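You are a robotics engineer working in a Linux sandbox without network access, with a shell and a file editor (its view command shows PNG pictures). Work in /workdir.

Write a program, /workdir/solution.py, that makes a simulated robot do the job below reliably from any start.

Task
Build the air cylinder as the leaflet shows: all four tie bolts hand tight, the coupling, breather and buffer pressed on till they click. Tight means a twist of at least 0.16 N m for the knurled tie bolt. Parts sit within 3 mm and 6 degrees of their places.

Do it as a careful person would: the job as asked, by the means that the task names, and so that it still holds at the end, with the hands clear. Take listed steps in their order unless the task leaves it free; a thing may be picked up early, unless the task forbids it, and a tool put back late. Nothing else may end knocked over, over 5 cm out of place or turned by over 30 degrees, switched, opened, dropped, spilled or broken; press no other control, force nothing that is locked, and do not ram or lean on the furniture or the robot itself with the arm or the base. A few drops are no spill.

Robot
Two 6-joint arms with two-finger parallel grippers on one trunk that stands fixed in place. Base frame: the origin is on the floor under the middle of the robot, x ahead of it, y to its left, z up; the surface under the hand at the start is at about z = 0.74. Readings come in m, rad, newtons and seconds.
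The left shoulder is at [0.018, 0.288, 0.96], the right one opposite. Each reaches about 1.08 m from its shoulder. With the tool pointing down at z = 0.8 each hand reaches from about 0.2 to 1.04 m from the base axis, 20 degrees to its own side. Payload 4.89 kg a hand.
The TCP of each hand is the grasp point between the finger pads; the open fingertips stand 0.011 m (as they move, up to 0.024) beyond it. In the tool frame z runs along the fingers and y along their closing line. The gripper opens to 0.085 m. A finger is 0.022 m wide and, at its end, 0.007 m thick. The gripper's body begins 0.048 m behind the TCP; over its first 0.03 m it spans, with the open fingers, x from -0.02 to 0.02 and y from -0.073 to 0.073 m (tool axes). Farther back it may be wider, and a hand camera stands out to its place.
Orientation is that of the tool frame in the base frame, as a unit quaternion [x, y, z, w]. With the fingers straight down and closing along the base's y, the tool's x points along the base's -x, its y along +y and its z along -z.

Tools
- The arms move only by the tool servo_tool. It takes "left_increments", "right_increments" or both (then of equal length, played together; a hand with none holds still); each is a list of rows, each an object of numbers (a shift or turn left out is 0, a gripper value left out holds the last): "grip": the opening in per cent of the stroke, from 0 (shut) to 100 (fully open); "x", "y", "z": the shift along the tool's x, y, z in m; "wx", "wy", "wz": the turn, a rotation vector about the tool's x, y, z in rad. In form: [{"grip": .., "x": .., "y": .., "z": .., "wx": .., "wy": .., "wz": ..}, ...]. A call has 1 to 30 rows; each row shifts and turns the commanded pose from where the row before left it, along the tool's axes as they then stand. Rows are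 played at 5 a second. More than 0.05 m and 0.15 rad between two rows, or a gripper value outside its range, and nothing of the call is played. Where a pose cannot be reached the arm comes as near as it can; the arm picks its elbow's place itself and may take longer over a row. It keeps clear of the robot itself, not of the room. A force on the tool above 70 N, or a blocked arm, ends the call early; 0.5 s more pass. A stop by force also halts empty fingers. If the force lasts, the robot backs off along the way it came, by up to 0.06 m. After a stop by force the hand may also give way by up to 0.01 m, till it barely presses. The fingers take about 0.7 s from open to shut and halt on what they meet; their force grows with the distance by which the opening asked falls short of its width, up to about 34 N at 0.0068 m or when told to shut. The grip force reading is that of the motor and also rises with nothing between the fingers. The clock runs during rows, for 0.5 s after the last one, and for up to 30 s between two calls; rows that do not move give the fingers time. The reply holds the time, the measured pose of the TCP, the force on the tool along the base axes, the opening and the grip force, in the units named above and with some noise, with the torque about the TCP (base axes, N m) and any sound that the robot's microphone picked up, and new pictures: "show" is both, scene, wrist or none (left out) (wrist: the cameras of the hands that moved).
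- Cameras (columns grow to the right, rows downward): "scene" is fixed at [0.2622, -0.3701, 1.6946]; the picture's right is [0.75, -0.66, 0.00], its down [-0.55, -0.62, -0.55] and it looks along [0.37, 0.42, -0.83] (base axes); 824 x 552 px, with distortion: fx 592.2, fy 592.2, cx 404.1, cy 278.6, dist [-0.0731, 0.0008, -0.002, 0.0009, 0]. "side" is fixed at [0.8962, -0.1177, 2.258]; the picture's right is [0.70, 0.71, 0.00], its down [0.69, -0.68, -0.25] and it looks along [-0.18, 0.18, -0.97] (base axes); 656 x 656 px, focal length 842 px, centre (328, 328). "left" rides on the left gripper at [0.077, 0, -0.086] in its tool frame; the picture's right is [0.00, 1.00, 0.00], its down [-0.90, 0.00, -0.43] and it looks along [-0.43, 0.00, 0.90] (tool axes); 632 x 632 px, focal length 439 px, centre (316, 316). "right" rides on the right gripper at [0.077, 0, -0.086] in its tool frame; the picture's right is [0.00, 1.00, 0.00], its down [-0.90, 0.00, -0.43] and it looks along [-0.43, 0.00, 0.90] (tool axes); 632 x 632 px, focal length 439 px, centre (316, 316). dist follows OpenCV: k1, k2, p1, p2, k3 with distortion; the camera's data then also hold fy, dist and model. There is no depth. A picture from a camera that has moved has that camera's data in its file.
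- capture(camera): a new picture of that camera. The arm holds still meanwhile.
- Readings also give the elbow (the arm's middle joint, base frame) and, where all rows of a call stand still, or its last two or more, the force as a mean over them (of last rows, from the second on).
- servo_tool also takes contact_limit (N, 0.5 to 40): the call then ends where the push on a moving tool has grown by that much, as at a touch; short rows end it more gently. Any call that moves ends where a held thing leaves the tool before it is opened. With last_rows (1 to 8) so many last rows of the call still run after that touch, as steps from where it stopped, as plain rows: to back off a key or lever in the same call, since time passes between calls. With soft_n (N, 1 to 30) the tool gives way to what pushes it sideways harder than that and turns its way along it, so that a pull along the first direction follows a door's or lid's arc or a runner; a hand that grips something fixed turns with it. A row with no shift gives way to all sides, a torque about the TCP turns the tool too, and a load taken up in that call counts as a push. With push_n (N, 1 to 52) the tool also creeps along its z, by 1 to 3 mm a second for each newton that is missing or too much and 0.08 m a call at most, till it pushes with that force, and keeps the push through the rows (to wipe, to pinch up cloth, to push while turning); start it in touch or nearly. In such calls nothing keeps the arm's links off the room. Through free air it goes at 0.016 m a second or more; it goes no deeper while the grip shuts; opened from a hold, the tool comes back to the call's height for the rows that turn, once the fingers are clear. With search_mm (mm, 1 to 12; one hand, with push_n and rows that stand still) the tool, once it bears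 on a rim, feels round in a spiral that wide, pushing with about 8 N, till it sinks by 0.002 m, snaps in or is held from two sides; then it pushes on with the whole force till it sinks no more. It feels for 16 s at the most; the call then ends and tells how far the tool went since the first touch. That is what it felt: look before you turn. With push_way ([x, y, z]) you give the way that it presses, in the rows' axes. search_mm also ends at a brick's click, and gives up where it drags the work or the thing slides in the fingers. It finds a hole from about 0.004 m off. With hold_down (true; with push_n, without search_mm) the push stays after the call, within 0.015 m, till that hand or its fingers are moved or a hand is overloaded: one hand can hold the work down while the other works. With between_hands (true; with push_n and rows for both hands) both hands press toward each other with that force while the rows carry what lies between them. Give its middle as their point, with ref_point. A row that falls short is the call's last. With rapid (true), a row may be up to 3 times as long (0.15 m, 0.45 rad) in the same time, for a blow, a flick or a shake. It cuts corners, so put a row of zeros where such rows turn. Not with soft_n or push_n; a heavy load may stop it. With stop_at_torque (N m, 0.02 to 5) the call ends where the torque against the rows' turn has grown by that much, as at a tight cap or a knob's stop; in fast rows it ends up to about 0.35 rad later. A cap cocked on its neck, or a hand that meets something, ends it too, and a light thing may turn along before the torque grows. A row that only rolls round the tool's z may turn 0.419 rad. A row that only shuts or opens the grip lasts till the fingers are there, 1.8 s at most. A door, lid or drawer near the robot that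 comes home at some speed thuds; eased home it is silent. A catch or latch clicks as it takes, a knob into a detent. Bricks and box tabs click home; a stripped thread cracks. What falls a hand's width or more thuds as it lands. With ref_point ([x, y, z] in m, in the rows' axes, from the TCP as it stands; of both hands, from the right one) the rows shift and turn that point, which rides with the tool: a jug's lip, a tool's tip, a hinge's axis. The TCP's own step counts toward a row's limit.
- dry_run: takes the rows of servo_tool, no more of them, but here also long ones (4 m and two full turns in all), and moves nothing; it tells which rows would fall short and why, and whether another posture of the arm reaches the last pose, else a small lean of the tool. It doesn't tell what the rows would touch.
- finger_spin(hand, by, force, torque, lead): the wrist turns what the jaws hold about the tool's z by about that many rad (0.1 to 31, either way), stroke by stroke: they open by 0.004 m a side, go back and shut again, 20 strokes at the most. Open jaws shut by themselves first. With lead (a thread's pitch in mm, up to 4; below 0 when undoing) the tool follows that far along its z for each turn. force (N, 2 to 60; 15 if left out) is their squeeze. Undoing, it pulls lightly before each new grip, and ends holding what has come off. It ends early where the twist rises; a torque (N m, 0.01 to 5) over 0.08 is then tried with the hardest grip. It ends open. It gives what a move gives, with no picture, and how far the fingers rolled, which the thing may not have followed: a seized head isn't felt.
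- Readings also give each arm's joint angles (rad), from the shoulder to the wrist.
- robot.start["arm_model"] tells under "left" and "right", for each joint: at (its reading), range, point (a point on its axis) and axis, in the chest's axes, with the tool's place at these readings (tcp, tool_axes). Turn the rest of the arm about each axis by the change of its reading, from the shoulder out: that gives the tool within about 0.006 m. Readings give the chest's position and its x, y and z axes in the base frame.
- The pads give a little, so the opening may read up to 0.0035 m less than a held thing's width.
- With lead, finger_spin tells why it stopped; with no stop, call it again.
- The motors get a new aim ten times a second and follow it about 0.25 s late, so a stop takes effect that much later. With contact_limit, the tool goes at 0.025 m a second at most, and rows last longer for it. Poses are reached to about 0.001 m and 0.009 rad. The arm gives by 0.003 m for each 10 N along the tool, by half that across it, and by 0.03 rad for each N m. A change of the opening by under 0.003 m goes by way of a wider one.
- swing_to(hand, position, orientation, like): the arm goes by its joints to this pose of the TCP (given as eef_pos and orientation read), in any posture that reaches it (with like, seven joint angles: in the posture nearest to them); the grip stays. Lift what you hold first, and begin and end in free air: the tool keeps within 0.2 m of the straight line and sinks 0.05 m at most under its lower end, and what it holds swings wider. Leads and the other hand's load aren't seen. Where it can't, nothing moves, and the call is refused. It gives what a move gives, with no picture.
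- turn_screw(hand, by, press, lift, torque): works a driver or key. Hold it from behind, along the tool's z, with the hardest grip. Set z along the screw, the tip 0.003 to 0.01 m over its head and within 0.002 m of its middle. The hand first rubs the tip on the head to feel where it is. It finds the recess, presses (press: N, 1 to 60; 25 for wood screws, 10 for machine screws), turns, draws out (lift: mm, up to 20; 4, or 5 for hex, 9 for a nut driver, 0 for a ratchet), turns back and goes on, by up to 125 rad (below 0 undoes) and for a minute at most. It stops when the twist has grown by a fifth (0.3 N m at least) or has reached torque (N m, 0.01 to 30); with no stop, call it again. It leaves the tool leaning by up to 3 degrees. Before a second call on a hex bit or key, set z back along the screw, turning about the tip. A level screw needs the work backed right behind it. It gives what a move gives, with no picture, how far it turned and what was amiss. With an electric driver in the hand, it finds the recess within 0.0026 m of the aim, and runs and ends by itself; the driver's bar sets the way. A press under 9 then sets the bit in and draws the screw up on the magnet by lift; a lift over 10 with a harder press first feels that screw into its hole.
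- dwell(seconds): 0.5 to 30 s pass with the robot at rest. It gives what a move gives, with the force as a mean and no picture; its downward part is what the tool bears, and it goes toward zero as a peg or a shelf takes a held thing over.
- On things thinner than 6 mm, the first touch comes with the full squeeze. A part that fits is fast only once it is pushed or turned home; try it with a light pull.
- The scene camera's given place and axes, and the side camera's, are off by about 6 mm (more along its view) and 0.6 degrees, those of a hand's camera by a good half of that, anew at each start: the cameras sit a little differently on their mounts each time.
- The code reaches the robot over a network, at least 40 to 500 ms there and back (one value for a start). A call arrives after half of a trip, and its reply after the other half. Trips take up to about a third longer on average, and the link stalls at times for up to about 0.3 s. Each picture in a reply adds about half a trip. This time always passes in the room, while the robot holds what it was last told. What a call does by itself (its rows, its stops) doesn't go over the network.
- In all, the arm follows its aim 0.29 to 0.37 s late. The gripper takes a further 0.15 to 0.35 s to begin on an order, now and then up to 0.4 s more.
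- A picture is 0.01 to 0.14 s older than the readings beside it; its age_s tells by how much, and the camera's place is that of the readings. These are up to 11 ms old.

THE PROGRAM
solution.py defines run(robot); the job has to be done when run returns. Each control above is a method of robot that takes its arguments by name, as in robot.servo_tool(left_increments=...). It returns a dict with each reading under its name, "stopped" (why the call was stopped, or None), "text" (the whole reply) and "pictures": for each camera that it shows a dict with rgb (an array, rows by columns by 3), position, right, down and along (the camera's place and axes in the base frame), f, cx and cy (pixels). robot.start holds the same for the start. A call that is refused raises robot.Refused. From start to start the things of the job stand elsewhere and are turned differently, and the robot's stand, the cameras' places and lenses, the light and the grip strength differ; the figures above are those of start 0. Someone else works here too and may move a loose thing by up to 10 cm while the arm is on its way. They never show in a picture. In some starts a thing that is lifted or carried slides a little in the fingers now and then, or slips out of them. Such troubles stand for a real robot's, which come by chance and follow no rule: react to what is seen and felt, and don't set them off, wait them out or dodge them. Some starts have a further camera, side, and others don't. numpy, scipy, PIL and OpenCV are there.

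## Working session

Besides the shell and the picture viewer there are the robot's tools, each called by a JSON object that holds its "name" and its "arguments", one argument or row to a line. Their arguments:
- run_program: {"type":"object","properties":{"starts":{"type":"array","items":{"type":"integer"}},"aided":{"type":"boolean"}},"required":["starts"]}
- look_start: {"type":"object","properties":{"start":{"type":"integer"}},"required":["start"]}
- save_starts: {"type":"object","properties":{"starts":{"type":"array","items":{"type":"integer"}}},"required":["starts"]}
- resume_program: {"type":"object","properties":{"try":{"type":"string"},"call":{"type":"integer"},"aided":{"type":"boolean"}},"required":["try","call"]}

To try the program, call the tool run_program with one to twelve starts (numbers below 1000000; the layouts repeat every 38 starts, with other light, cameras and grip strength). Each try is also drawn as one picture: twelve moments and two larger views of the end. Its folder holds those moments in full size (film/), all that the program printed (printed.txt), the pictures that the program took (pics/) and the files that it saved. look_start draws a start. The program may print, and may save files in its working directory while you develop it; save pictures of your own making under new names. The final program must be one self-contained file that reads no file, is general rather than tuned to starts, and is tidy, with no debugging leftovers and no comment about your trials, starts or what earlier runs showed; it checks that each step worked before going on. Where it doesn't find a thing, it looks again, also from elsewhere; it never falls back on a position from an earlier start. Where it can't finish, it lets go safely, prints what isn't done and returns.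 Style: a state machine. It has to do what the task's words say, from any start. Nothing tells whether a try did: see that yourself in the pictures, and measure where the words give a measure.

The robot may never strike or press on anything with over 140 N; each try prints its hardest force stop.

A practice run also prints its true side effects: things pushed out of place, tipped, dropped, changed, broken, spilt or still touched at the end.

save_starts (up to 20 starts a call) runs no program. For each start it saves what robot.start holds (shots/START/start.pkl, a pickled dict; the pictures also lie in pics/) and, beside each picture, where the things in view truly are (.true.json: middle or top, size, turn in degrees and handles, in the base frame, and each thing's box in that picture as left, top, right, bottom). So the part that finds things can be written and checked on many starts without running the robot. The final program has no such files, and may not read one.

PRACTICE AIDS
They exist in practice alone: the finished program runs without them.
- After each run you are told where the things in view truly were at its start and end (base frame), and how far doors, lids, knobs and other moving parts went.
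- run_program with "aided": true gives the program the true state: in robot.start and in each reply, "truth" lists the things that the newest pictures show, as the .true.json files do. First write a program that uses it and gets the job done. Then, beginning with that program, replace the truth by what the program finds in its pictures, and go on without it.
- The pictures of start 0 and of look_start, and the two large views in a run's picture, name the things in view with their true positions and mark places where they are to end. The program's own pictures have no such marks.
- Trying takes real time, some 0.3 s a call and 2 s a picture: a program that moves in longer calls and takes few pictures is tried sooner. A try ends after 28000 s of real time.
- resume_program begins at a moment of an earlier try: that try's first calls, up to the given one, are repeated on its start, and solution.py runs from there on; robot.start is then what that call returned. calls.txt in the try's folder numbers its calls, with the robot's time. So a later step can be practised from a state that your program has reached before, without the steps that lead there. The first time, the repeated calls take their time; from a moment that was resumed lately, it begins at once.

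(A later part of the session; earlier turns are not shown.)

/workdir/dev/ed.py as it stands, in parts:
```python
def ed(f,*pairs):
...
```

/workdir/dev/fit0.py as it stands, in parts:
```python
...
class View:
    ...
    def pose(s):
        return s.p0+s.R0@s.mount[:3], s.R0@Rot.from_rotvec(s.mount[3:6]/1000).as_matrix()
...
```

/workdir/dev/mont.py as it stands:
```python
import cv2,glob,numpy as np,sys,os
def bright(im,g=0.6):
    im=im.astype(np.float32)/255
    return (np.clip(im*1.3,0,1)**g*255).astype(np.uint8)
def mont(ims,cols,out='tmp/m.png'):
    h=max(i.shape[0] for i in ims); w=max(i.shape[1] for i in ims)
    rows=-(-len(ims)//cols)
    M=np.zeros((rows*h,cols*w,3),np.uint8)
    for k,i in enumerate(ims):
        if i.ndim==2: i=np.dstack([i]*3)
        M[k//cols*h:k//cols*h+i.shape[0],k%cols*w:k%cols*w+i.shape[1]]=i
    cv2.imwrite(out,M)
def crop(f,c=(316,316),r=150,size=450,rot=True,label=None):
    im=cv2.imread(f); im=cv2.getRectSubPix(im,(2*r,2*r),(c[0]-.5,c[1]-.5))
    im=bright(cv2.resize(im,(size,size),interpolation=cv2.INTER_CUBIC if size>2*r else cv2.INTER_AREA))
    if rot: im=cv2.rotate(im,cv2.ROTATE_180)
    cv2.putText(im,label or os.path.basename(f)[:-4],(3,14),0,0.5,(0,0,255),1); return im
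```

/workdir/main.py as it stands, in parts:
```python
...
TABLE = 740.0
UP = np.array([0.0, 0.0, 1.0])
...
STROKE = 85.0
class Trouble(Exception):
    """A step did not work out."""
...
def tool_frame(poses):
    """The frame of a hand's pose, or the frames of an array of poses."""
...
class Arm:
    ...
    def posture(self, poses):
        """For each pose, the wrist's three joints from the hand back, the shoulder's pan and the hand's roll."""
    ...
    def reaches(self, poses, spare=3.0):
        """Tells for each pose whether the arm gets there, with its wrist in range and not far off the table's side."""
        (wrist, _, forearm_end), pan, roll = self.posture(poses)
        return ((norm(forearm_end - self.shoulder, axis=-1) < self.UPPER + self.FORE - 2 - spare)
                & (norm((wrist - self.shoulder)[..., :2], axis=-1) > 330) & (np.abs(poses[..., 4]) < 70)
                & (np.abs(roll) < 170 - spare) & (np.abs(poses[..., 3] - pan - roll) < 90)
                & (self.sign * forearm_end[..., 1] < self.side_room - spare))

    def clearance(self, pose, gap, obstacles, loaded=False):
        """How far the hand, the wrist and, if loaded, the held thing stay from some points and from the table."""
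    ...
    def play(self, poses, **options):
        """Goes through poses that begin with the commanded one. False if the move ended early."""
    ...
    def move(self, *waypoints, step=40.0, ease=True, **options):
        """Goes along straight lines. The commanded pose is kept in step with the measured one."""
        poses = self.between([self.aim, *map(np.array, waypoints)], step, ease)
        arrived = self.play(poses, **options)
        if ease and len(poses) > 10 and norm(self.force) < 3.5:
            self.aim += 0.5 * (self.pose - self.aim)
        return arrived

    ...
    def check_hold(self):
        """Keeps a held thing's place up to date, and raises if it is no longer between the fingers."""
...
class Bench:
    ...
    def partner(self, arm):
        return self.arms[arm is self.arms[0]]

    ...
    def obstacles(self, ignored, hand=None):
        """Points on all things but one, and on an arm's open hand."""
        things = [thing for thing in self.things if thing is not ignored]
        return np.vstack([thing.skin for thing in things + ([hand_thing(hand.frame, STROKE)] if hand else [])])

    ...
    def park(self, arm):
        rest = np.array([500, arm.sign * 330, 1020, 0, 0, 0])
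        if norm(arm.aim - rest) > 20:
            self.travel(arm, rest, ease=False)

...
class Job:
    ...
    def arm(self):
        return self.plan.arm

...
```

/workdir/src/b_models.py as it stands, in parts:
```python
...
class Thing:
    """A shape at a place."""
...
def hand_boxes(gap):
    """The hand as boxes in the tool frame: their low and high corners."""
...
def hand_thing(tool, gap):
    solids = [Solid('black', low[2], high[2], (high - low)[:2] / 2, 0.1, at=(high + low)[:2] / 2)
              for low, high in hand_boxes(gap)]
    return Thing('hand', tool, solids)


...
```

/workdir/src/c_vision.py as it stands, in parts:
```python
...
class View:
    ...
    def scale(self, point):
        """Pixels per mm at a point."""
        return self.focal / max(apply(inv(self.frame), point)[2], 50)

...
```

```bash
cd /workdir && cat src/f_job.py
```

```text
# ---------------------------------------------------------------- the job

TIGHT = 0.26        # N m to which the tie bolts are turned
FREE_TURNS = 3.4    # turns that a tie bolt runs down before its collar nears the head
PATIENCE = 10       # setbacks at one step after which the job is given up
STOCK = ('leaflet', 'stand', 'board', 'ring', 'head', 'barrel', 'tube', 'coupling', 'bolt', 'bush', 'breather',
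         'piston', 'buffer', 'spring')      # things that are easily mistaken come after their lookalikes


class Job:
    """The state machine. Each state is a method that returns the next state."""

    def __init__(self, robot):
        self.robot = robot
        self.bench = Bench(robot)
        self.views = []
        self.base = None
        self.built = {}
        self.run_in = Counter()
        self.tight = False
        self.step = self.part = self.plan = self.origin = None
        self.setbacks = Counter()
        self.letdowns = []

    def run(self):
        state = self.survey
        while state:
            try:
                state = state()
            except (Trouble, self.robot.Refused, ValueError) as trouble:
                print(f'Setback: {trouble}')
                self.setbacks[self.step] += 1
                if self.setbacks[self.step] > PATIENCE + 3:
                    state = self.report
                else:
                    state = self.after_slip if isinstance(trouble, Slip) else self.recover

    # ---- helpers

    @property
    def arm(self):
        return self.plan.arm

    @property
    def loose(self):
        return [thing for thing in self.bench.things if thing not in (self.base, *self.built.values())]

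    def host(self, kind):
        return next(thing for thing in (self.base, *self.built.values()) if thing.kind == kind)

    def place_on(self, host, height):
        """The frame of the step's part at a height, in line with its place on a host."""
        return frame((*apply(host.frame, (*self.step.at, 0))[:2], TABLE + height), self.base.frame[:3, :3])

    @property
    def seat(self):
        return self.place_on(self.base, self.step.seat)

    def locate_base(self, views):
        """Follows the base, with all that is built on it, to where the views show it. Tells how far that is."""
        bench, before = self.bench, self.base.frame
        if fit(self.base, views, bench.things, (2, 2, 0, 0, 0, 1)) < SURE:
            everything, bench.things = bench.things, self.loose
            found = bench.search('base', views, count=3)
            bench.things, self.base.frame = everything, found[0][1].frame if found else before
            if not found:
                raise Trouble('the base is not in sight')
        for thing in self.built.values():
            thing.frame = self.base.frame @ inv(before) @ thing.frame
        return norm(self.base.foot - before[:3, 3])

    def enlist(self, kind, count, views, thorough, area=None):
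        """Adds the likeliest things of a kind to the bench. Spots that have let the hand down count for less."""
        def merit(entry):
            score, thing = entry
            letdowns = sum(old.kind == kind and norm(old.middle - thing.middle) < 12 for old in self.letdowns)
            return score * 0.7 ** letdowns * (0.87 if lying(thing.frame) else 1)

        chosen = []
        for _, thing in sorted(self.bench.candidates(kind, views, thorough, area), key=merit, reverse=True):
            if len(chosen) < count and all(norm(thing.middle - other.middle) > 18 for other in chosen):
                chosen.append(thing)
        self.bench.things += chosen
        return chosen

    def lose_part(self, why):
        self.bench.things = [thing for thing in self.bench.things if thing is not self.part]
        self.letdowns.append(self.part)
        raise Trouble(f'the {self.part.kind} {why}')

    def measure_hold(self, views):
        """Measures how the part sits in the fingers, allowing for a slide."""
        arm, part = self.arm, self.part
        arm.check_hold()
        pads = arm.frame @ frame((0, 0, fingertip(arm.gap) - 6))
        spin = 1.0 * (part.kind == 'head')
        fit_either(part, views, self.bench.things, (0.5, 0.3, 0.5, 0.5, 1, spin), (3, 0.3, 5, 0.5, 6, 3 * spin), pads)
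        arm.in_hand = inv(arm.frame) @ part.frame

    def seated(self, views):
        """Tells whether the views show the part in its place."""
        self.locate_base(views)
        self.part.frame = self.seat
        score = fit(self.part, views, self.bench.things, (0.7, 0.7, 1.5, 0.5, 0.5, 2 * (self.step.kind == 'head')))
        error = inv(self.seat) @ self.part.frame
        return score > 0.8 * SEEN and norm(error[:3, 3]) < 2.6 and lean(error) < 4 and abs(bearing(error[:3, 0])) < 5

    # ---- states: finding things

    def survey(self):
        """Looks the table over from both hands, going no farther out than the table is seen to reach."""
        bench = self.bench
        self.views = []
        turn = 25 * (self.setbacks[self.step] % 3 - 1) * (self.setbacks[self.step] > 1)

        def visit(arm, stations):
            arm.grip(STROKE)
            for x, y in stations:
                bench.travel(arm, (x + turn, arm.sign * y, 1040, turn, (x - 790) / 13, 0))
                self.views.append(bench.look(arm))

        for arm in bench.arms:
            bench.park(bench.partner(arm))
            visit(arm, ((660, 300), (660, 100), (850, 100), (850, 300)))
        for arm, edge in zip(bench.arms[::-1], bench.area):
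            out = 300
            bench.measure_table(self.views)
            while abs(edge[1]) - out > 250 and out < 600:
                out = min(abs(edge[1]) - 120, out + 220)
                visit(arm, ((850, out), (660, out)))
                bench.measure_table(self.views)
            bench.park(arm)
        return self.take_stock if self.base else self.calibrate

    def calibrate(self):
        """Finds the base and uses it to measure how the cameras sit on the hands."""
        bench = self.bench
        bench.things = []
        found = bench.search('base', self.views, count=3)
        if not found:
            raise Trouble('the base is not in sight')
        base = found[0][1]
        bench.things = [base]
        target = apply(base.frame, (0, 0, 20))
        views = [view for view in self.views if view.inside(view.project(target), 60)]
        for arm in bench.arms:
            for turn, elevation in ((-80, 58), (0, 45), (0, 88), (80, 58)):
                poses = bench.view_poses(arm, target, bearing(target - arm.shoulder) + turn, elevation, 260)
                for pose in itertools.islice((pose for pose in poses if pose[2] > TABLE + 170), 1):
                    bench.travel(arm, pose)
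                    views.append(bench.look(arm))
            bench.park(arm)
        if calibrate(base, views, []) < SEEN:
            raise Trouble('the views of the base do not agree')
        self.base = base
        return self.take_stock

    def take_stock(self):
        """Checks the known things against the survey's pictures and searches them for the rest."""
        bench = self.bench
        self.locate_base(bench.nearest_views(self.views, self.base.foot))
        for thing in self.loose:
            if bench.follow(thing, self.views, 2) < SURE:
                bench.things.remove(thing)
        for kind in STOCK:
            missing = (len(BOLTS) if kind == 'bolt' else 1) - sum(thing.kind == kind for thing in bench.things)
            if missing:
                self.enlist(kind, missing, self.views, thorough=any(self.setbacks.values()))
        return self.choose

    def choose(self):
        """Takes up the leaflet's next step."""
        self.step = next((step for step in STEPS if step not in self.built), None)
        if self.step is None or self.setbacks[self.step] > PATIENCE:
            return self.withdraw
        if BOLTS[-1] in self.built and not self.tight:
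            return self.run_down
        parts = [thing for thing in self.loose if thing.kind == self.step.kind]
        if not parts:
            raise Trouble(f'the {self.step.kind} is not in sight')
        self.part = min(parts, key=lambda thing: (not lying(thing.frame), norm(thing.foot - self.base.foot)))
        return self.inspect

    def inspect(self):
        """Looks from a safe height at how the part rests and whether the things round it are still there."""
        bench, kind, spot = self.bench, self.step.kind, self.part.middle
        arm = bench.nearest_arm(spot)
        if bench.partner(arm).pose[2] < arm.pose[2]:
            arm.rise(1000 - arm.pose[2], step=30)
        bench.park(bench.partner(arm))
        azimuth = bearing(spot - arm.shoulder)
        views = [bench.look_at(arm, spot, azimuth, 68, 330)]
        for thing in self.loose:
            if thing is not self.part and bench.gone(thing, views[0]):
                bench.things.remove(thing)
                raise Trouble(f'the {thing.kind} is no longer where it was')
        unchanged = bench.follow(self.part, views, 2) > 0.9 * SURE and norm(self.part.middle - spot) < 4
        if not unchanged or lean(self.part.frame) > 3 or self.setbacks[self.step]:
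            views += [bench.look_at(arm, spot, azimuth + turn, 58, 240) for turn in (-70, 70)]
            bench.things.remove(self.part)
            found = self.enlist(kind, 1, views, True, spot[:2] + np.array([[-22], [22]]))
            if not found:
                self.lose_part('is no longer where it was')
            self.part = found[0]
            fit_either(self.part, views, bench.things, np.zeros(6), (2, 2, 3, 6, 6, 2), frame(self.part.middle))
        if kind == 'head':
            turn_to_vent(self.part, views)
        return self.approach

    # ---- states: moving a part

    def approach(self):
        """Plans where the part goes and brings the open hand over it."""
        bench = self.bench
        plan = next(filter(None, possible_transfers(bench, self.step, self.part, self.seat)), None)
        if plan is None:
            self.lose_part('cannot be gripped where it is')
        self.plan = plan
        bench.park(bench.partner(self.arm))
        self.arm.grip(self.step.width + OPENING)
        bench.travel(self.arm, raised(plan.grip.poses(self.part.frame, plan.pick_azimuth), 50))
        return self.grasp

    def grasp(self):
        """Comes down round the part, looking before and after, grips it and lifts it."""
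        bench, arm, part, plan = self.bench, self.arm, self.part, self.plan

        def aim(doubt):
            if bench.follow(part, [bench.look(arm)], doubt) < SEEN:
                self.lose_part('is not under the hand')
            if lying(part.frame):
                plan.pick_azimuth += wrap(2 * (bearing(part.frame[:3, 2]) - plan.pick_azimuth)) / 2
            return plan.grip.poses(part.frame, plan.pick_azimuth)

        pose = aim(2.5)
        arm.move(raised(pose, 35), step=10)
        if arm.lower(pose) > 2:
            self.lose_part('is blocked')
        arm.settle(aim(1))
        arm.grip(self.step.width + 4)
        arm.grip(0)
        if abs(arm.gap - self.step.width) > 3.5:
            self.lose_part('is not between the fingers')
        self.origin = part.frame
        arm.take(part, plan.grip.height)
        arm.rise(50 if part.kind == 'bolt' else 12, step=4)
        return self.carry if plan.final else self.set_down

    def set_down(self):
        """Sets the part down gently, to take it anew."""
        bench, arm, plan = self.bench, self.arm, self.plan
        like = plan.grip.poses(plan.goal, plan.place_azimuth)
        bench.travel(arm, raised(like, 50))
        self.measure_hold([bench.look(arm)])
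        pose = arm.pose_for(plan.goal, like)
        arm.settle(raised(pose, 48))
        arm.lower(raised(pose, -0.5), 3)
        arm.grip(self.step.width + RELEASE)
        arm.held, self.part.frame = None, plan.goal
        arm.grip(self.step.width + OPENING)
        arm.rise(50)
        self.setbacks[self.step] += 1
        return self.choose

    def carry(self):
        height, host = self.step.gates[0]
        like = self.plan.grip.poses(self.plan.goal, self.plan.place_azimuth)
        self.bench.travel(self.arm, self.arm.pose_for(self.place_on(self.host(host), height + 18), like))
        return self.insert

    # ---- states: fitting a part

    def insert(self):
        """Lines the part up under both cameras and lowers it through each of its gates."""
        bench, arm, step = self.bench, self.arm, self.step
        watcher = bench.partner(arm)
        target = self.place_on(self.base, 0.6 * step.gates[0][0] + max(25, 0.4 * step.hold))[:3, 3]
        sides = sorted(wrap(arm.aim[3] + np.array([-120, -60, 60, 120])), key=lambda side: abs(side + watcher.sign * 45))
        side_view = bench.look_at(watcher, target, sides[0], 24, 250)
        depths = [height + 5 for height, _ in step.gates[1:]] + [step.seat]
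        for (height, kind), depth in zip(step.gates, depths):
            host = self.host(kind)
            for attempt in range(4):
                views, side_view = [side_view or bench.look(watcher), bench.look(arm)], None
                if self.locate_base(views) > 8:
                    raise Trouble('the base has moved')
                if host is not self.base:
                    fit(host, views, bench.things, (0.4, 0.4, 0, 0, 0, kind == 'head'))
                self.measure_hold(views)
                over = arm.pose_for(self.place_on(host, height + 2), arm.aim)
                arm.settle(over)
                short = arm.lower(raised(over, max(depth - height - 2, TABLE + step.floor - lowest_tip(over, step.width))))
                if short < (7.5 if step.clicks and not step.floor else 1.5):
                    break
                arm.move(raised(over, 3), step=4)
            else:
                raise Trouble(f'the {step.kind} does not go in')
        return self.push_home if step.clicks and not step.floor else self.release

    def push_home(self):
        self.arm.push_to_click()
        return self.release

    def release(self):
        arm = self.arm
        arm.grip(self.step.width + RELEASE)
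        arm.held, self.part.frame = None, self.seat
        arm.rise(max(thing.top for thing in (self.part, *self.built.values())) + 35 - arm.aim[2])
        return self.press if self.step.clicks and not arm.clicked else self.verify

    def press(self):
        """Presses on the part's top with the shut fingertips till it clicks."""
        arm = self.arm
        arm.grip(0)
        arm.lower(raised(arm.aim, self.part.top + fingertip(0) - arm.aim[2]), 3)
        arm.push_to_click()
        arm.rise(25)
        return self.verify

    def verify(self):
        """Checks under both cameras that the part sits in its place."""
        self.arm.grip(STROKE)
        if not self.seated([self.bench.look(arm) for arm in self.bench.arms]):
            return self.examine
        self.built[self.step] = self.part
        return self.choose

    # ---- states: setbacks

    def examine(self):
        """Looks at the part's place from more sides. A part that sits there badly is taken and fitted anew."""
        bench, part = self.bench, self.part
        part.frame = self.seat
        views = []
        for arm in bench.arms:
            bench.park_all()
            azimuth = bearing(part.middle - arm.shoulder)
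            views += [bench.look_at(arm, part.middle, azimuth - arm.sign * turn, elevation, 250)
                      for turn, elevation in ((0, 78), (40, 40))]
        if self.seated(views):
            self.built[self.step] = part
            return self.choose
        part.frame = frame(3 * UP) @ self.seat
        if fit(part, views, bench.things, (3, 3, 4, 4, 4, 5 * (part.kind == 'head'))) < SEEN:
            self.lose_part('is not in its place')
        self.setbacks[self.step] += 1
        return self.approach if self.setbacks[self.step] <= PATIENCE else self.withdraw

    def after_slip(self):
        """A part that slipped out over its place may have fallen into it; any other is searched for."""
        if norm((self.part.foot - self.seat[:3, 3])[:2]) < 25:
            self.arm.grip(self.step.width + RELEASE)
            return self.examine
        self.bench.things.remove(self.part)
        return self.recover

    def recover(self):
        """Backs the hands off. A held part gets one more try and is then put back; else the table is looked over."""
        bench, setbacks = self.bench, self.setbacks[self.step]
        for arm in sorted(bench.arms, key=lambda each: -each.pose[2]):
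            if not arm.held:
                arm.grip(arm.gap + 8)
            if arm.pose[2] < TABLE + 200:
                arm.rise(25, step=4)
        bench.park_all()
        if not (self.plan and self.arm.held):
            return self.survey if setbacks <= PATIENCE else self.withdraw
        if self.plan.final and setbacks % 2 and setbacks <= PATIENCE:
            return self.carry
        self.plan = replace(self.plan, place_azimuth=self.plan.pick_azimuth, goal=self.origin, final=False)
        return self.set_down

    # ---- states: the tie bolts

    def turn_bolt(self, step, angle, torque, firmly):
        """Turns a bolt in by an angle, stroke by stroke. Tells how far it went before the torque was reached."""
        bolt = self.built[step]
        place = frame((*bolt.middle[:2], TABLE + step.seat))
        arm, grip, start, end = plan_turning(self.bench, step, place)
        self.bench.park(self.bench.partner(arm))
        arm.grip(step.width + 9)
        if firmly:
            start = min(start, (start + end) / 2 + 90)
        self.bench.travel(arm, raised(grip.poses(place, start), 25))
        fit(bolt, [self.bench.look(arm)], self.bench.things, (2, 2, 0, 0, 0, 0))
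        place = frame((*bolt.middle[:2], TABLE + step.seat))
        if not arm.move(grip.poses(place, start), step=5, contact_limit=6):
            raise Trouble('the fingers do not get round a tie bolt')

        def sweep(to, stride, **options):
            azimuths = np.linspace(arm.aim[3], to, int(abs(to - arm.aim[3]) / stride) + 2)
            return arm.play(np.vstack([arm.aim, grip.poses(place, azimuths)]), **options)

        fast = 8 if grip.tilt else 23
        turned, free = 0.0, True
        while free and turned < angle - 5:
            if turned:
                sweep(start, fast)
            arm.settle(grip.poses(place, start))
            arm.grip(0 if firmly else step.width - 3)
            free = sweep(max(end, start - angle + turned), 3 if firmly else fast, stop_at_torque=torque)
            turned += start - arm.pose[3]
            arm.grip(step.width + 9)
        self.run_in[step] += turned
        bolt.frame = frame((0, 0, -min(self.run_in[step] / 360, 4))) @ place
        arm.move(raised(arm.aim, 25), step=10, ease=False)
        return np.inf if free else turned

    def run_down(self):
        """Runs all four bolts most of the way down, so that the head is not pulled askew."""
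        for step in BOLTS:
            if self.run_in[step] < 360 * FREE_TURNS - 20:
                self.turn_bolt(step, 360 * FREE_TURNS - self.run_in[step], 0.12, firmly=False)
        return self.tighten

    def tighten(self):
        """Tightens the bolts crosswise, round after round, till none of them gives any more."""
        for _ in range(6):
            turned = [self.turn_bolt(step, 250, TIGHT, firmly=True) for step in BOLTS]
            if max(turned) < 20:
                self.tight = True
                return self.choose
        raise Trouble('the tie bolts do not get tight')

    # ---- states: ending

    def withdraw(self):
        self.bench.park_all()
        return self.report

    def report(self):
        missing = [f'fitting the {step.kind}' for step in STEPS if step not in self.built]
        if not self.tight:
            missing.append('tightening the tie bolts')
        print('Not done: ' + ', '.join(missing) if missing else 'The air cylinder is built.')


def run(robot):
    Job(robot).run()
```

```bash
cd /workdir && cat dev/wrap.py && cat lg && cat dev/ed.py && cat dev/jb.py && cat dev/t_spring.py && cat dev/t_stock.py && ls runs dev
```

```text
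# ======== development harness ========
import pickle,traceback,time as _time
np.set_printoptions(suppress=True,precision=1,linewidth=220)
_LOG=open('log.txt','w',buffering=1); _S=dict(n=0,t=0,truth=[],quiet=0,state=''); _REC=dict(views={},fits=[])
LIMIT=4500
def _log(*a): print(*a,file=_LOG)
_servo=Arm.servo
def servo(self,rows,**k):
    if _time.time()-_S['t0']>LIMIT: raise SystemError('watchdog')
    _S['n']+=1; r=_servo(self,rows,**k); _S['t']=r['t']
    if k.get('show'): _S['truth']=r.get('truth') or []
    ex=[x[:110] for x in r['text'].split('\n') if not x.startswith(('left_','right_','chest','t:','picture')) and 'allow a turn' not in x and '.png' not in x]
    if ex or set(k)-{'show'} or rows[0].get('grip')==0:
        _log(f"   #{_S['n']} {self.side[0]}",{a:b for a,b in k.items() if a!='push_way'},self.pose,'F',self.force,f'T{self.twist:.2f} gap {self.gap:.1f}',*ex)
    return r
Arm.servo=servo
_vi=View.__init__
def vi(self,p,arm,arms):
    _vi(self,p,arm,arms); self.n=_S['n']; self.truth=_S['truth']
    _REC['views'][self.n]=dict(side=arm.side,tool=self.tool,mount=arm.mount,hands=[(a.frame,a.gap) for a in arms],truth=self.truth,state=_S['state'])
View.__init__=vi
def _err(thing,views):
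    c=thing.corners; c=(c.min(0)+c.max(0))/2
    T=[t for v in views[::-1] for t in v.truth if t['name'].split()[-1]==thing.kind]
    if not T: return ''
    t=min(T,key=lambda t:norm(np.array(t['centre'])*1000-c)); return f"ERR {c-np.array(t['centre'])*1000} tilt {t['tilt']}"+(f" yaw {wrap(bearing(thing.frame[:3,0])-t['yaw']-90):.1f}" if thing.kind=='head' else '')
_fit=fit
def fit(thing,views,others,spread,*a,**k):
    f0=thing.frame; s=_fit(thing,views,others,spread,*a,**k)
    if not _S['quiet']:
        _REC['fits'].append(dict(kind=thing.kind,f0=f0,f1=thing.frame,spread=spread,axes=a,score=s,views=[v.n for v in views],others=[(o.kind,o.frame) for o in others if o is not thing],state=_S['state']))
        if (thing.kind!='base' and _S['state'] not in('inspect','take_stock')) or s<(0.45 if thing.kind=='base' else 0.2) or thing.kind=='base' and norm((thing.frame-f0)[:3,3])>0.9: _log(f"   fit{len(_REC['fits'])-1} {thing.kind} {s:.2f} at {thing.foot} d {(thing.frame-f0)[:3,3]} lean {lean(thing.frame):.1f}",_err(thing,views))
    return s
def _quiet(f,show=None):
    def g(*a,**k):
        _S['quiet']+=1
        try: r=f(*a,**k)
        finally: _S['quiet']-=1
        if show: show(r,*a,**k)
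        return r
    return g
calibrate=_quiet(calibrate,lambda r,b,v,o:_log(f'   cal {r:.2f}',b.foot,_err(b,v)))
Bench.search=_quiet(Bench.search)
Bench.candidates=_quiet(Bench.candidates,lambda r,b,kind,v,*a,**k:_log('   cand',kind,*[f'{s:.2f} {t.foot.round()} L{lean(t.frame):.0f} {_err(t,v)};' for s,t in sorted(r,key=lambda e:-e[0])[:5 if kind=='bolt' else 2]]))
_ttv=turn_to_vent
def turn_to_vent(h,v):
    E=[trace_all(Thing('vent',h.frame@frame(turn=(0,0,t))),v,[],0) for t in(0,90,180,270)]
    _ttv(h,v); _log('   vent',*[f'{e.matches(np.zeros(len(e.points)),2.5)[1].mean():.2f}' if e else '-' for e in E],_err(h,v))
_STATES=[n for n,f in vars(Job).items() if callable(f) and f.__code__.co_argcount==1 and n not in('run',) and not n.startswith('_')]
def _state(name):
    f=getattr(Job,name)
    def g(self):
        _S['state']=name; kind=self.step.kind if self.step else ''
        if name!='choose': _log(f"{name.upper()} {kind} #{_S['n']} t={_S['t']:.0f}")
        if name in('choose','run_down','tighten','recover','insert','after_slip','examine','set_down','verify') and not __import__('os').path.exists(f"job_{_S['n']}.pkl"):
            rb=self.robot; V=self.views; self.views=[]; self.robot=None
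            for a in self.bench.arms: a.robot=None
            _dump(self,f"job_{_S['n']}.pkl",name); self.robot=rb; self.views=V
            for a in self.bench.arms: a.robot=rb
        try: r=f(self)
        except Exception as e: _log('!! TROUBLE',repr(e) if isinstance(e,Trouble) else traceback.format_exc()); raise
        if name=='approach' and self.plan: p=self.plan; _log('   plan',p.arm.side,p.grip.tilt,round(p.pick_azimuth),round(p.place_azimuth),'' if p.final else f'RELAY {p.goal[:3,3]} {lean(p.goal):.0f}')
        return r
    g.__name__=name; setattr(Job,name,g)
_CL={c.__name__:c for c in(Job,Bench,Arm,Thing,Step,Grip,Transfer)}
class _P(pickle.Pickler):
    def persistent_id(s,o):
        if isinstance(o,type) and o.__name__ in _CL: return o.__name__
        if isinstance(o,list): return next(('S'+k for k,v in SHAPES.items() if v is o),None)
        if isinstance(o,Step) and o in STEPS: return 'T%d'%STEPS.index(o)
class _U(pickle.Unpickler):
    def persistent_load(s,i): return _CL.get(i) or (SHAPES[i[1:]] if i[0]=='S' else STEPS[int(i[1:])])
def _dump(job,f,name):
    with open(f,'wb') as o: _P(o).dump((job,name))
for _n in _STATES: _state(_n)
def run(robot):
    try:
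        job=Job(robot); _S['t0']=_time.time()
        if RESUME:
            import io,base64
            old,name=_U(io.BytesIO(base64.b64decode(RESUME[1]))).load(); vars(job).update(vars(old)); job.robot=robot; _S['n']=RESUME[0]
            for a in job.bench.arms: a.robot=robot
            def first(): del job.survey; return getattr(job,name)
            job.survey=first
        if 'HOOK' in globals(): HOOK(job)
        job.run()
    except Exception: _log(traceback.format_exc()); raise
    finally: pickle.dump(_REC,open('rec.pkl','wb'))
#!/bin/bash
sed -e 's/the force on the tool changed by as much as was asked.*/CONTACT/' -e 's/stopped in row \([0-9]*\) ([a-z]* hand): /r\1 /' -e "s/{'contact_limit': \([0-9]*\)}/cl\1/" -e 's/  */ /g' -e 's/\[ /[/g' -e 's/\. / /g' runs/$1/log.txt | cut -c1-${W:-210}
def ed(f,*pairs):
    f='/workdir/src/'+[x for x in __import__('os').listdir('/workdir/src') if x.startswith(f+'_')][0]; s=open(f).read()
    for a,b in zip(pairs[::2],pairs[1::2]):
        if isinstance(a,tuple):
            i=s.index(a[0]); j=s.index(a[1],i+1) if a[1] else len(s); s=s[:i]+b+s[j:]
        else:
            assert s.count(a)==1,(s.count(a),a); s=s.replace(a,b)
    open(f,'w').write(s)
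import sys,pickle,json,glob,os; sys.path.insert(0,'/workdir')
import main; from main import *
np.set_printoptions(suppress=True,precision=1,linewidth=200)
class U(pickle.Unpickler):
    def persistent_load(s,i): return getattr(main,i,None) or (SHAPES[i[1:]] if i[0]=='S' else STEPS[int(i[1:])])
def job(run,n): return U(open(f'/workdir/runs/{run}/job_{n}.pkl','rb')).load()[0]
import types
from mont import mont
cv2.setNumThreads(1)
class Rec:
    def __init__(s,run):
        s.run=run; s.R=pickle.load(open(f'/workdir/runs/{run}/rec.pkl','rb')); s.fits=s.R['fits']; s.cache={}
        fs=sorted((f for f in glob.glob(f'/workdir/runs/{run}/pics/*.png') if f.endswith(('left.png','right.png'))),key=lambda f:int(os.path.basename(f).split('_')[0]))
        s.files=dict(zip(s.R['views'],fs[-len(s.R['views']):]))
    def view(s,n):
        if n not in s.cache:
            d=s.R['views'][n]; f=s.files[n]; assert d['side'] in f; J=json.load(open(f[:-3]+'json'))
            J['rgb']=cv2.imread(f)[...,::-1]; arm=types.SimpleNamespace(side=d['side'],mount=d['mount'],nominal_mount=d['mount'],frame=d['tool'])
            v=View(J,arm,[types.SimpleNamespace(frame=a,gap=g) for a,g in d['hands']]); v.tool=d['tool']; v.truth=d['truth']; v.n=n; v.state=d['state']; s.cache[n]=v
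        return s.cache[n]
    def fit(s,i):
        f=s.fits[i]; return f,Thing(f['kind'],f['f0']),[s.view(n) for n in f['views']],[Thing(*o) for o in f['others']]
def truth(thing,views):
    c=thing.corners; c=(c.min(0)+c.max(0))/2
    T=[t for v in views[::-1] for t in v.truth if t['name'].split()[-1]==thing.kind]
    if not T: return np.full(3,np.nan),None
    t=min(T,key=lambda t:norm(np.array(t['centre'])*1000-c)); return c-np.array(t['centre'])*1000,t
def draw(v,thing,others=(),size=240,r=None,label='',dots=True):
    f=v.project(thing.corners); c=(f.min(0)+f.max(0))/2; r=r or np.ptp(f,axis=0).max()*0.6+5
    k=size/2/r; M=np.array([[k,0,size/2-k*c[0]],[0,k,size/2-k*c[1]]])
    im=(cv2.warpAffine(v.image[...,::-1],M,(size,size),flags=cv2.INTER_CUBIC).clip(0,1.3)**0.7*210).astype(np.uint8)
    e=dots and v.trace(thing,[o for o in others if o is not thing],3)
    if e:
        w=e.matches(np.zeros(len(e.points)),2)[1]/e.weights
        for p,q in zip(e.pixels,w): cv2.circle(im,tuple(((M@[*p,1])*16).astype(int).tolist()),12,(0,255,0) if q>.3 else (255,0,255),-1,cv2.LINE_AA,4)
    im=cv2.rotate(im,cv2.ROTATE_180); cv2.putText(im,label,(3,12),0,0.4,(0,0,255),1); return im
def show(ims,cols): mont(ims,cols,'/workdir/tmp/m.png')
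from jb import *
import main
D=[]
for run in('018_start0','018_start1','018_start2','018_start9','016_start7','016_start16'):
  r=Rec(run); c=Counter()
  for i,f in enumerate(r.fits):
    if f['kind']=='spring' and np.max(f['spread'])>0:
        key=(f['state'],bool(lying(f['f0'])),np.max(f['spread']).round()); c[key]+=1
        if c[key]>1: continue
        f,t,V,O=r.fit(i); e,T=truth(t,V)
        if T and norm(e)<6: D.append((f,V[:3],O))
print(len(D))
def layer(self,thing):
    if thing.solids[0].paint!='coil': return self.image
    width=2*int(np.clip(P[0]*self.scale(thing.middle),2,P[3]))+1
    if getattr(self,'key',0)!=(width,P):
        disc,grey=cv2.getStructuringElement(cv2.MORPH_ELLIPSE,(width,width)),self.image[...,1].copy()
        light,dark=(cv2.morphologyEx(grey,way,disc) for way in(cv2.MORPH_CLOSE,cv2.MORPH_OPEN))
        if P[2]:
            s=1-dark/light; k=1/(1+np.exp(-(s-P[2])/0.025)); dark=light*(1-0.4*k)
        self.L=cv2.GaussianBlur(cv2.merge([light,dark,dark]),(0,0),P[1] or width/8); self.key=(width,P)
    return self.L
View.layer=layer
def go(p):
    global P; P=p; R={}
    for f,V,O in D:
        t=Thing('spring',f['f0']); s=fit(t,V,O,f['spread'],*f['axes']); R.setdefault(f['state'][:5]+'L'*int(lying(t.frame)),[]).append((s,norm(truth(t,V)[0])))
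    return f'{p} '+' '.join(f'{k}:{np.min(v,0)[0]:.2f}/{np.mean(v,0)[0]:.2f} e{np.mean(v,0)[1]:.1f}/{np.max(v,0)[1]:.1f}' for k,v in sorted(R.items()) if k[:3] not in('set',))
for p in[(2.2,0,0,9),(2.2,0.8,0,9),(3,0.8,0,14),(4,0.8,0,18),(3,0.8,0.14,14),(3,1.5,0.18,14),(4,1.5,0.14,18)]: print(go(p),flush=True)
from ds import *
def one(s):
    A,V,W,T=load(s,False); t0=time.time(); V=V[:12]; out=[]
    tb=[w for w in W if w.kind=='base'][0]
    V=[v for v in V if abs(v.frame[1,3]-tb.foot[1])<520]
    J=Job(A['left'].robot); B=J.bench; B.arms=(A['left'],A['right']); B.measure_table(V); out.append(f'{s} area {(B.area-tb.foot[:2]).ravel()}')
    if ('leaflet',0) in T:
        t=T['leaflet',0]; W=[w for w in W if w.kind!='leaflet']+[Thing('leaflet',frame([*np.array(t['centre'][:2])*1000,740],(0,0,t['yaw']+90))@frame((-96.5,0,0)))]
    old=B.candidates
    def search(kind,*a,**k):
        f=sorted(old(kind,*a,**k),key=lambda e:-e[0]); o=[]
        for sc,t in f[:5 if kind=='bolt' else 2]:
            c=[w for w in W if w.kind==kind]
            if not c: o.append('?'); continue
            w=min(c,key=lambda w:norm(w.foot-t.foot)); e=norm(w.foot-t.foot); ya=abs(wrap((bearing(w.frame[:3,0])-bearing(t.frame[:3,0])))) if kind in HEADINGS else 0
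            o.append(f'{sc*100:.0f}'+'L'*int(lying(t.frame))+(f'!{e:.0f}/{ya:.0f}' if e>2.5 or ya>2 else ''))
        out.append(kind[:4]+':'+','.join(o)); return f
    B.candidates=search
    B.things=[tb]; J.setbacks[None]=int(sys.argv[1])
    for h,m in pickle.load(open(f'tmp/mount{s}.pkl','rb')).items(): A[h].mount=m
    J.base=tb; J.views=V; J.take_stock(); t1=time.time(); out.append('\n    ')
    for st in STEPS*(sys.argv[1]=='0'):
        c=[t for t in B.things if t.kind==st.kind and t not in J.built.values()]
        if not c: continue
        p=min(c,key=lambda t:norm(t.foot-tb.foot)); J.step=st; pl=next(filter(None,possible_transfers(B,st,p,J.seat)),None); p.frame=J.seat; J.built[st]=p
        out.append(st.kind[:4]+':'+(f'{pl.arm.side[0]}{pl.grip.tilt}/{pl.pick_azimuth:.0f}/{pl.place_azimuth:.0f}'+'R'*(not pl.final) if pl else 'NONE'))
        if st.kind=='bolt': a,g,x,y=plan_turning(B,st,p.frame); out.append(f'({g.tilt},{x-y:.0f})'); p.frame=frame((0,0,-4))@p.frame
    return ' '.join(out)+f' {t1-t0:.0f}+{time.time()-t1:.0f}s'
from multiprocessing import Pool
for r in Pool(2).imap(one,STARTS): print(r)
dev:
collect1.py
ds.py
ed.py
exp1.py
fit0.py
fit1.py
fit2.py
hand.py
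jb.py
mont.py
moves.py
ov.py
prof.py
sh.py
t_cal.py
t_col.py
t_leaf.py
t_prof.py
t_spring.py
t_stock.py
wrap.py
xlib.py
ylib.py

runs:
003_start0
004_start0
005_start0
006_start0
007_start0
008_start0
009_start0
010_start0
011_start0
012_start0
013_start0
014_start0
014_start1
014_start10
014_start13
014_start16
014_start19
014_start2
014_start24
014_start27
014_start3
014_start7
014_start9
015_start2
016_start1
016_start16
016_start3
016_start7
017_start0
017_start1
017_start10
017_start13
017_start16
017_start2
017_start24
017_start27
017_start3
017_start9
018_start0
018_start1
018_start2
018_start9
```

```bash
cd /workdir/dev && sed -i 's/^for p in\[.*/for p in[(3,0.8,0.14,14),(2.2,0.8,0.11,14),(3,0.8,0.11,14),(2.5,0.8,0.125,14)]: print(go(p),flush=True)/' t_spring.py && timeout 500 python t_spring.py; cd ..; for s in 0 1 9; do echo == $s; W=150 ./lg 018_start$s | grep -B3 -E "slipped" | cut -c1-170; done
```

```text
42
(3, 0.8, 0.14, 14) appro:0.68/0.70 e0.5/0.7 grasp:0.53/0.59 e1.1/2.4 graspL:0.25/0.42 e2.6/4.1 inser:0.37/0.42 e1.0/1.7 inspe:0.53/0.75 e1.4/2.9 inspeL:0.35/0.47 e2.7/3.5 take_:0.54/0.54 e2.2/2.2 take_L:0.47/0.47 e1.6/1.6 verif:0.47/0.52 e1.7/2.0
(2.2, 0.8, 0.11, 14) appro:0.69/0.71 e0.6/0.7 grasp:0.52/0.59 e1.1/2.4 graspL:0.28/0.43 e2.7/4.1 inser:0.32/0.41 e0.8/1.5 inspe:0.51/0.75 e0.9/1.7 inspeL:0.34/0.43 e2.6/3.2 take_:0.55/0.55 e2.0/2.0 take_L:0.48/0.48 e1.5/1.5 verif:0.50/0.57 e1.6/1.8
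(3, 0.8, 0.11, 14) appro:0.61/0.65 e0.6/0.7 grasp:0.42/0.55 e1.3/2.3 graspL:0.23/0.40 e2.6/4.0 inser:0.36/0.41 e0.8/1.6 inspe:0.55/0.76 e1.3/3.2 inspeL:0.48/0.53 e2.8/3.8 take_:0.55/0.55 e2.1/2.1 take_L:0.53/0.53 e1.4/1.4 verif:0.46/0.51 e1.5/1.9
(2.5, 0.8, 0.125, 14) appro:0.71/0.73 e0.5/0.7 grasp:0.49/0.59 e1.3/2.4 graspL:0.26/0.42 e2.7/4.1 inser:0.36/0.42 e0.9/1.8 inspe:0.48/0.75 e1.2/2.0 inspeL:0.40/0.48 e2.7/3.5 take_:0.52/0.52 e2.0/2.0 take_L:0.42/0.42 e1.5/1.5 verif:0.49/0.56 e1.5/1.7
== 0
 #221 l {} [674.5 383.2 804.4 -0.2 0.3 -0.3] F [-0.1 -0.1 0.1] T-0.01 gap 29.5
CARRY spring #222 t=508
 #223 l {} [795 68.4 972.4 -19.1 0.5 0.3] F [1 -0.3 -0.4] T0.02 gap 0.0 heard: thud r23 the held thing left the tool; the commanded pose is now the me
!! TROUBLE Slip('the spring slipped out of the fingers')
== 1
 #253 l {} [774.1 254.3 806 -9.6 5 -0 ] F [0.2 -0.1 0.1] T0.01 gap 28.8
CARRY spring #254 t=580
 #255 l {} [773.2 255.8 953.8 -9.6 5.1 -0.1] F [0 1.1 -0.1] T0.03 gap 0.0 r8 the held thing left the tool; the commanded pose is now the measured one
!! TROUBLE Slip('the spring slipped out of the fingers')
== 9
 #129 l {} [912.2 180.3 821.1 -20.4 15 0.2] F [-0.1 -0.1 0.5] T-0.01 gap 49.4
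CARRY barrel #130 t=321
 #131 l {} [910.7 146 969.1 -20.4 15.1 0.3] F [-0.5 0.8 0.4] T0.02 gap 0.0 r10 the held thing left the tool; the commanded pose is now the measured on
!! TROUBLE Slip('the barrel slipped out of the fingers')
--
 fit171 bolt 0.71 at [920.7 -405.5 746 ] d [-0.1 -0.4 0 ] lean 0.0 ERR [-0.3 -0.5 0 ] tilt 0
 #477 r {} [918.9 -406.9 887.3 49.5 19.9 -0.3] F [0 0.1 -0.1] T-0.01 gap 21.6
 #478 r {} [919.4 -406.6 910.4 49.5 19.9 -0.2] F [0.2 0.1 0.5] T0.02 gap 0.1 r8 the held thing left the tool; the commanded pose is now the measured o
!! TROUBLE Slip('the bolt slipped out of the fingers')
--
 #1034 r {} [961 -220.6 771.6 40 10.1 -0.4] F [0 -0.1 -0.2] T-0.02 gap 21.9
CARRY buffer #1035 t=2472
 #1036 r {} [940 -156.6 937 32.6 10.3 -0.4] F [0.2 0.5 -0.1] T-0.01 gap 0.0 heard: thud r12 the held thing left the tool; the commanded pose is now th
!! TROUBLE Slip('the buffer slipped out of the fingers')
```

```bash
cd /workdir && cp -r src tmp/src_018 && cd dev && cat > /tmp/e.py <<'EOF'
from ed import ed
ed('a','from scipy.optimize import','from scipy.ndimage import maximum_filter1d\nfrom scipy.optimize import')
ed('c',("        width = 2 * int(np.clip(2.2","        return self.layers[width]"),
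'''        width = 2 * int(np.clip(2.2 * self.scale(thing.middle), 2, 14)) + 1
        if width not in self.layers:
            disc, grey = cv2.getStructuringElement(cv2.MORPH_ELLIPSE, (width, width)), self.image[..., 1].copy()
            light, dark = (cv2.morphologyEx(grey, way, disc) for way in (cv2.MORPH_CLOSE, cv2.MORPH_OPEN))
            dimmed = light * (0.8 - 0.2 * np.tanh((0.89 - dark / light) / 0.05))
            self.layers[width] = cv2.GaussianBlur(cv2.merge([light, dimmed, dimmed]), (0, 0), 0.8)
''')
ed('d',("    @classmethod\n    def between","    def play("),
'''    @classmethod
    def lengths(cls, poses):
        """The length of each leg of a path, with turning counted as a way."""
        legs = np.diff(poses, axis=0)
        return np.maximum(norm(legs[:, :3], axis=1), cls.MM_PER_DEGREE * norm(legs[:, 3:], axis=1)) + 1e-6

    @classmethod
    def between(cls, waypoints, step, ease=False):
        """Poses along a path, at most a step apart and closer together at the end if eased."""
        marks = np.r_[0, cls.lengths(waypoints).cumsum()]
        ending = marks[-1] - np.cumsum([0] + [short for short in cls.EASING if ease and short < step])
        stations = [np.linspace(a, b, int(np.ceil((b - a) / step - 0.01)), endpoint=False)
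                    for a, b in zip(marks, marks[1:])]
        stations = np.unique(np.concatenate([[0], *stations, ending.clip(0)]))
        return np.column_stack([np.interp(stations, marks, values) for values in np.transpose(waypoints)])

''',
"EASING = (10, 4, 2, 1, 1, 0.5, 0.5)","EASING = (0.5, 0.5, 1, 1, 2, 4, 10)",
"    def servo(self",
'''    def body(self, poses):
        """For each pose, points all over the hand, the wrist and the held thing."""
        points = [lattice(low, high, 20) for low, high in hand_boxes(self.gap)]
        if self.held:
            points.append(Thing(self.held.kind, self.in_hand).skin)
        frames = tool_frame(poses)
        hand = np.vstack(points) @ frames[:, :3, :3].transpose(0, 2, 1) + frames[:, None, :3, 3]
        ball = lattice((-1, -1, -1), (1, 1, -0.1), 0.6)
        ball *= self.JOINT / norm(ball, axis=1, keepdims=True)
        return np.hstack([hand, *(joint[:, None] + ball for joint in self.posture(poses)[0])])

    def servo(self''')
ed('a','''def raised(pose''','''def lattice(low, high, spacing):
    """Points that fill a box, less than a spacing apart."""
    lines = [np.linspace(a, b, int((b - a) / spacing) + 2) for a, b in zip(low, high)]
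    return np.array(np.meshgrid(*lines)).reshape(len(lines), -1).T


def raised(pose''')
ed('b',("        spacing = 5 if","        grid = grid[(np.abs"),"        grid = lattice((*-half, z0), (*half, z1), 5 if self.radius < 70 else 10)\n")
ed('e',("HALO = ","def resting"),"\n\n",
"class Bench:",
'''class Relief:
    """The heights of the things on the table as a grid, with a margin round each of them."""

    ORIGIN, CELL, CELLS, MARGIN = np.array([400.0, -900.0]), 4.0, (260, 450), 16.0

    def __init__(self, points):
        self.heights = np.full(self.CELLS, TABLE)
        np.maximum.at(self.heights, self.cells(points), points[:, 2])
        width = 2 * int(self.MARGIN / self.CELL) + 1
        self.heights = cv2.dilate(self.heights, cv2.getStructuringElement(cv2.MORPH_ELLIPSE, (width, width)))

    def cells(self, points):
        cells = ((points[..., :2] - self.ORIGIN) / self.CELL).astype(int).clip(0, np.array(self.CELLS) - 1)
        return cells[..., 0], cells[..., 1]

    def lift(self, points, floor):
        """How far each set of points has to rise, or may sink, to keep the margin over all things and a floor."""
        return (self.heights[self.cells(points)].clip(floor) - points[..., 2]).max(axis=-1) + self.MARGIN


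class Bench:''',
("    def route(self","    def park(self"),
'''    def routes(self, arm, goal, step):
        """Straight and bowed paths to a pose. An empty hand passes over all loose parts; a held part stays low."""
        relief = Relief(self.obstacles(arm.held))
        aside = np.cross(UP, (goal - arm.aim)[:3])
        aside /= max(norm(aside), 200)
        for bows in itertools.product((0, 70, -70, 140, -140), repeat=2):
            corners = np.linspace(arm.aim, goal, 6)[[0, 1, 4, 5]]
            corners[1:3, :3] += np.outer(bows, aside)
            poses = arm.between(corners, step)
            least = np.where(norm((poses - goal)[:, :2], axis=1) < 120, goal[2], 0) if arm.held else poses[:, 2].copy()
            for _ in range(25):
                lift = relief.lift(arm.body(poses), TABLE if arm.held else TABLE + TALLEST)
                poses[:, 2] = maximum_filter1d(poses[:, 2] + lift, 3).clip(least)
                beyond = ~arm.reaches(poses, spare=1)
                if not beyond.any():
                    yield np.array([arm.aim, *poses, goal])
                    break
                inward = (600, arm.sign * 250) - poses[beyond, :2]
                poses[beyond, :2] += 6 * inward / norm(inward, axis=1, keepdims=True)

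    def route(self, arm, goal, step):
        """A path that keeps off the other hand. With a part in the fingers, the lowest that stays over the table."""
        def risk(path):
            over_table = ((path[:, :2] > self.area[0] + 50) & (path[:, :2] < self.area[1] - 50)).all(axis=1)
            drops = path[:, 2] - path[0, 2] + np.where(over_table, 70, 500)
            return arm.lengths(path) @ (drops[1:] + drops[:-1]).clip(40)

        def room(poses):
            return min(arm.clearance(pose, arm.gap, other, arm.held)[0] for pose in poses)

        other = hand_thing(self.partner(arm).frame, STROKE).skin
        paths = self.routes(arm, goal, step)
        for path in sorted(paths, key=risk) if arm.held else paths:
            if room(arm.between(path, 25)) > min(12, room([arm.aim, goal]) - 2):
                return path[1:]
        raise Trouble(f'the {arm.side} arm has no clear way')

    def travel(self, arm, goal, ease=True):
        step = 26 if arm.held else 40
        arrived = arm.move(*self.route(arm, np.array(goal, float), step), step=step, ease=ease)
        arm.check_hold()
        if not arrived:
            raise Trouble(f'the {arm.side} arm was stopped on its way')

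''',
"HEADINGS = {","TALLEST = 118.0             # the height of the tallest part that stands free\nHEADINGS = {")
EOF
python /tmp/e.py 2>&1 || (cp /tmp/e.py e_tmp.py && python e_tmp.py); cd ..; ./mk; cat dev/ds.py; cat dev/moves.py
```

```text
Traceback (most recent call last):
  File "/tmp/e.py", line 1, in <module>
    from ed import ed
ModuleNotFoundError: No module named 'ed'
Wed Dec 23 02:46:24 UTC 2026
import sys,pickle,time,types,os; sys.path.insert(0,'dev')
os.environ['OMP_NUM_THREADS']='1'; os.environ['OPENBLAS_NUM_THREADS']='1'
from mont import *
exec(compile(''.join(open(f).read() for f in sorted(glob.glob('src/*.py'))),'main.py','exec'))
open('main.py','w').write(''.join(open(f).read() for f in sorted(glob.glob('src/*.py'))))
np.set_printoptions(suppress=True,precision=2,linewidth=200); cv2.setNumThreads(1)
STARTS=[0, 1, 2, 3, 7, 9, 10, 13, 16, 19, 24, 27]
def truth_thing(t):
    k=t['name'].split()[-1]; p=np.array([*t['centre'][:2],t['foot_top_z'][0]])*1000
    F=frame(p,(0,0,t['yaw']+90))
    if k=='base': F=F@frame((5,0,0))
    return Thing(k,F) if k in SHAPES else None
def load(s,cal=True):
    st,log=pickle.load(open(f'runs/014_start{s}/data.pkl','rb'))
    rb=types.SimpleNamespace(start=st); A={h:Arm(rb,h) for h in('left','right')}; V=[];T={}
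    for tag,h,r in log:
        a=A[h]; pic=r['pictures'][h]; a.frame=camera_frame(pic)@inv(a.nominal_mount); v=View(pic,a,[a]); v.tag=tag; V.append(v)
        for t in r['truth']: T[t['name'],round(t['centre'][1]*1000)//25 if 'tie' in t['name'] else 0]=t
    if cal:
        for h,m in pickle.load(open(f'tmp/mount{s}.pkl','rb')).items(): A[h].mount=m
    out=[]
    for t in map(truth_thing,T.values()):
        if t and not any(o.kind==t.kind and norm(o.foot-t.foot)<10 for o in out): out.append(t)
    return A,V,out,T
def draw(v,thing,others=(),size=240,r=None,label=''):
    f=v.project(apply(thing.frame,np.vstack([s.corners for s in thing.solids]))); c=(f.min(0)+f.max(0))/2; r=r or np.ptp(f,axis=0).max()*0.6+5
    k=size/2/r; M=np.array([[k,0,size/2-k*c[0]],[0,k,size/2-k*c[1]]])
    im=(cv2.warpAffine(v.image[...,::-1],M,(size,size),flags=cv2.INTER_CUBIC).clip(0,1.3)**0.7*210).astype(np.uint8)
    e=v.trace(thing,[o for o in others if o is not thing],3)
    if e:
        w=e.matches(np.zeros(len(e.points)),2)[1]/e.weights
        for p,q in zip(e.pixels,w): cv2.circle(im,tuple(((M@[*p,1])*16).astype(int).tolist()),12,(0,255,0) if q>.3 else (255,0,255),-1,cv2.LINE_AA,4)
    im=cv2.rotate(im,cv2.ROTATE_180); cv2.putText(im,label,(3,12),0,0.4,(0,0,255),1); return im
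from jb import *
for run in sys.argv[1:]:
    R=pickle.load(open(f'../runs/{run}/rec.pkl','rb')); last={}
    for n,v in R['views'].items():
        for t in v['truth']:
            c=np.array(t['centre'])*1000;k=t['name']
            if 'tie' in k: continue
            if k in last and norm((c-last[k][1])[:2])>5 and abs(c[2]-last[k][1][2])<2 and t['foot_top_z'][0]<0.745: print(run,k,'seen',last[k][0],last[k][1],'->',n,v['state'],c,'yaw',last[k][2],t['yaw'])
            last[k]=(n,c,t['yaw'])
```

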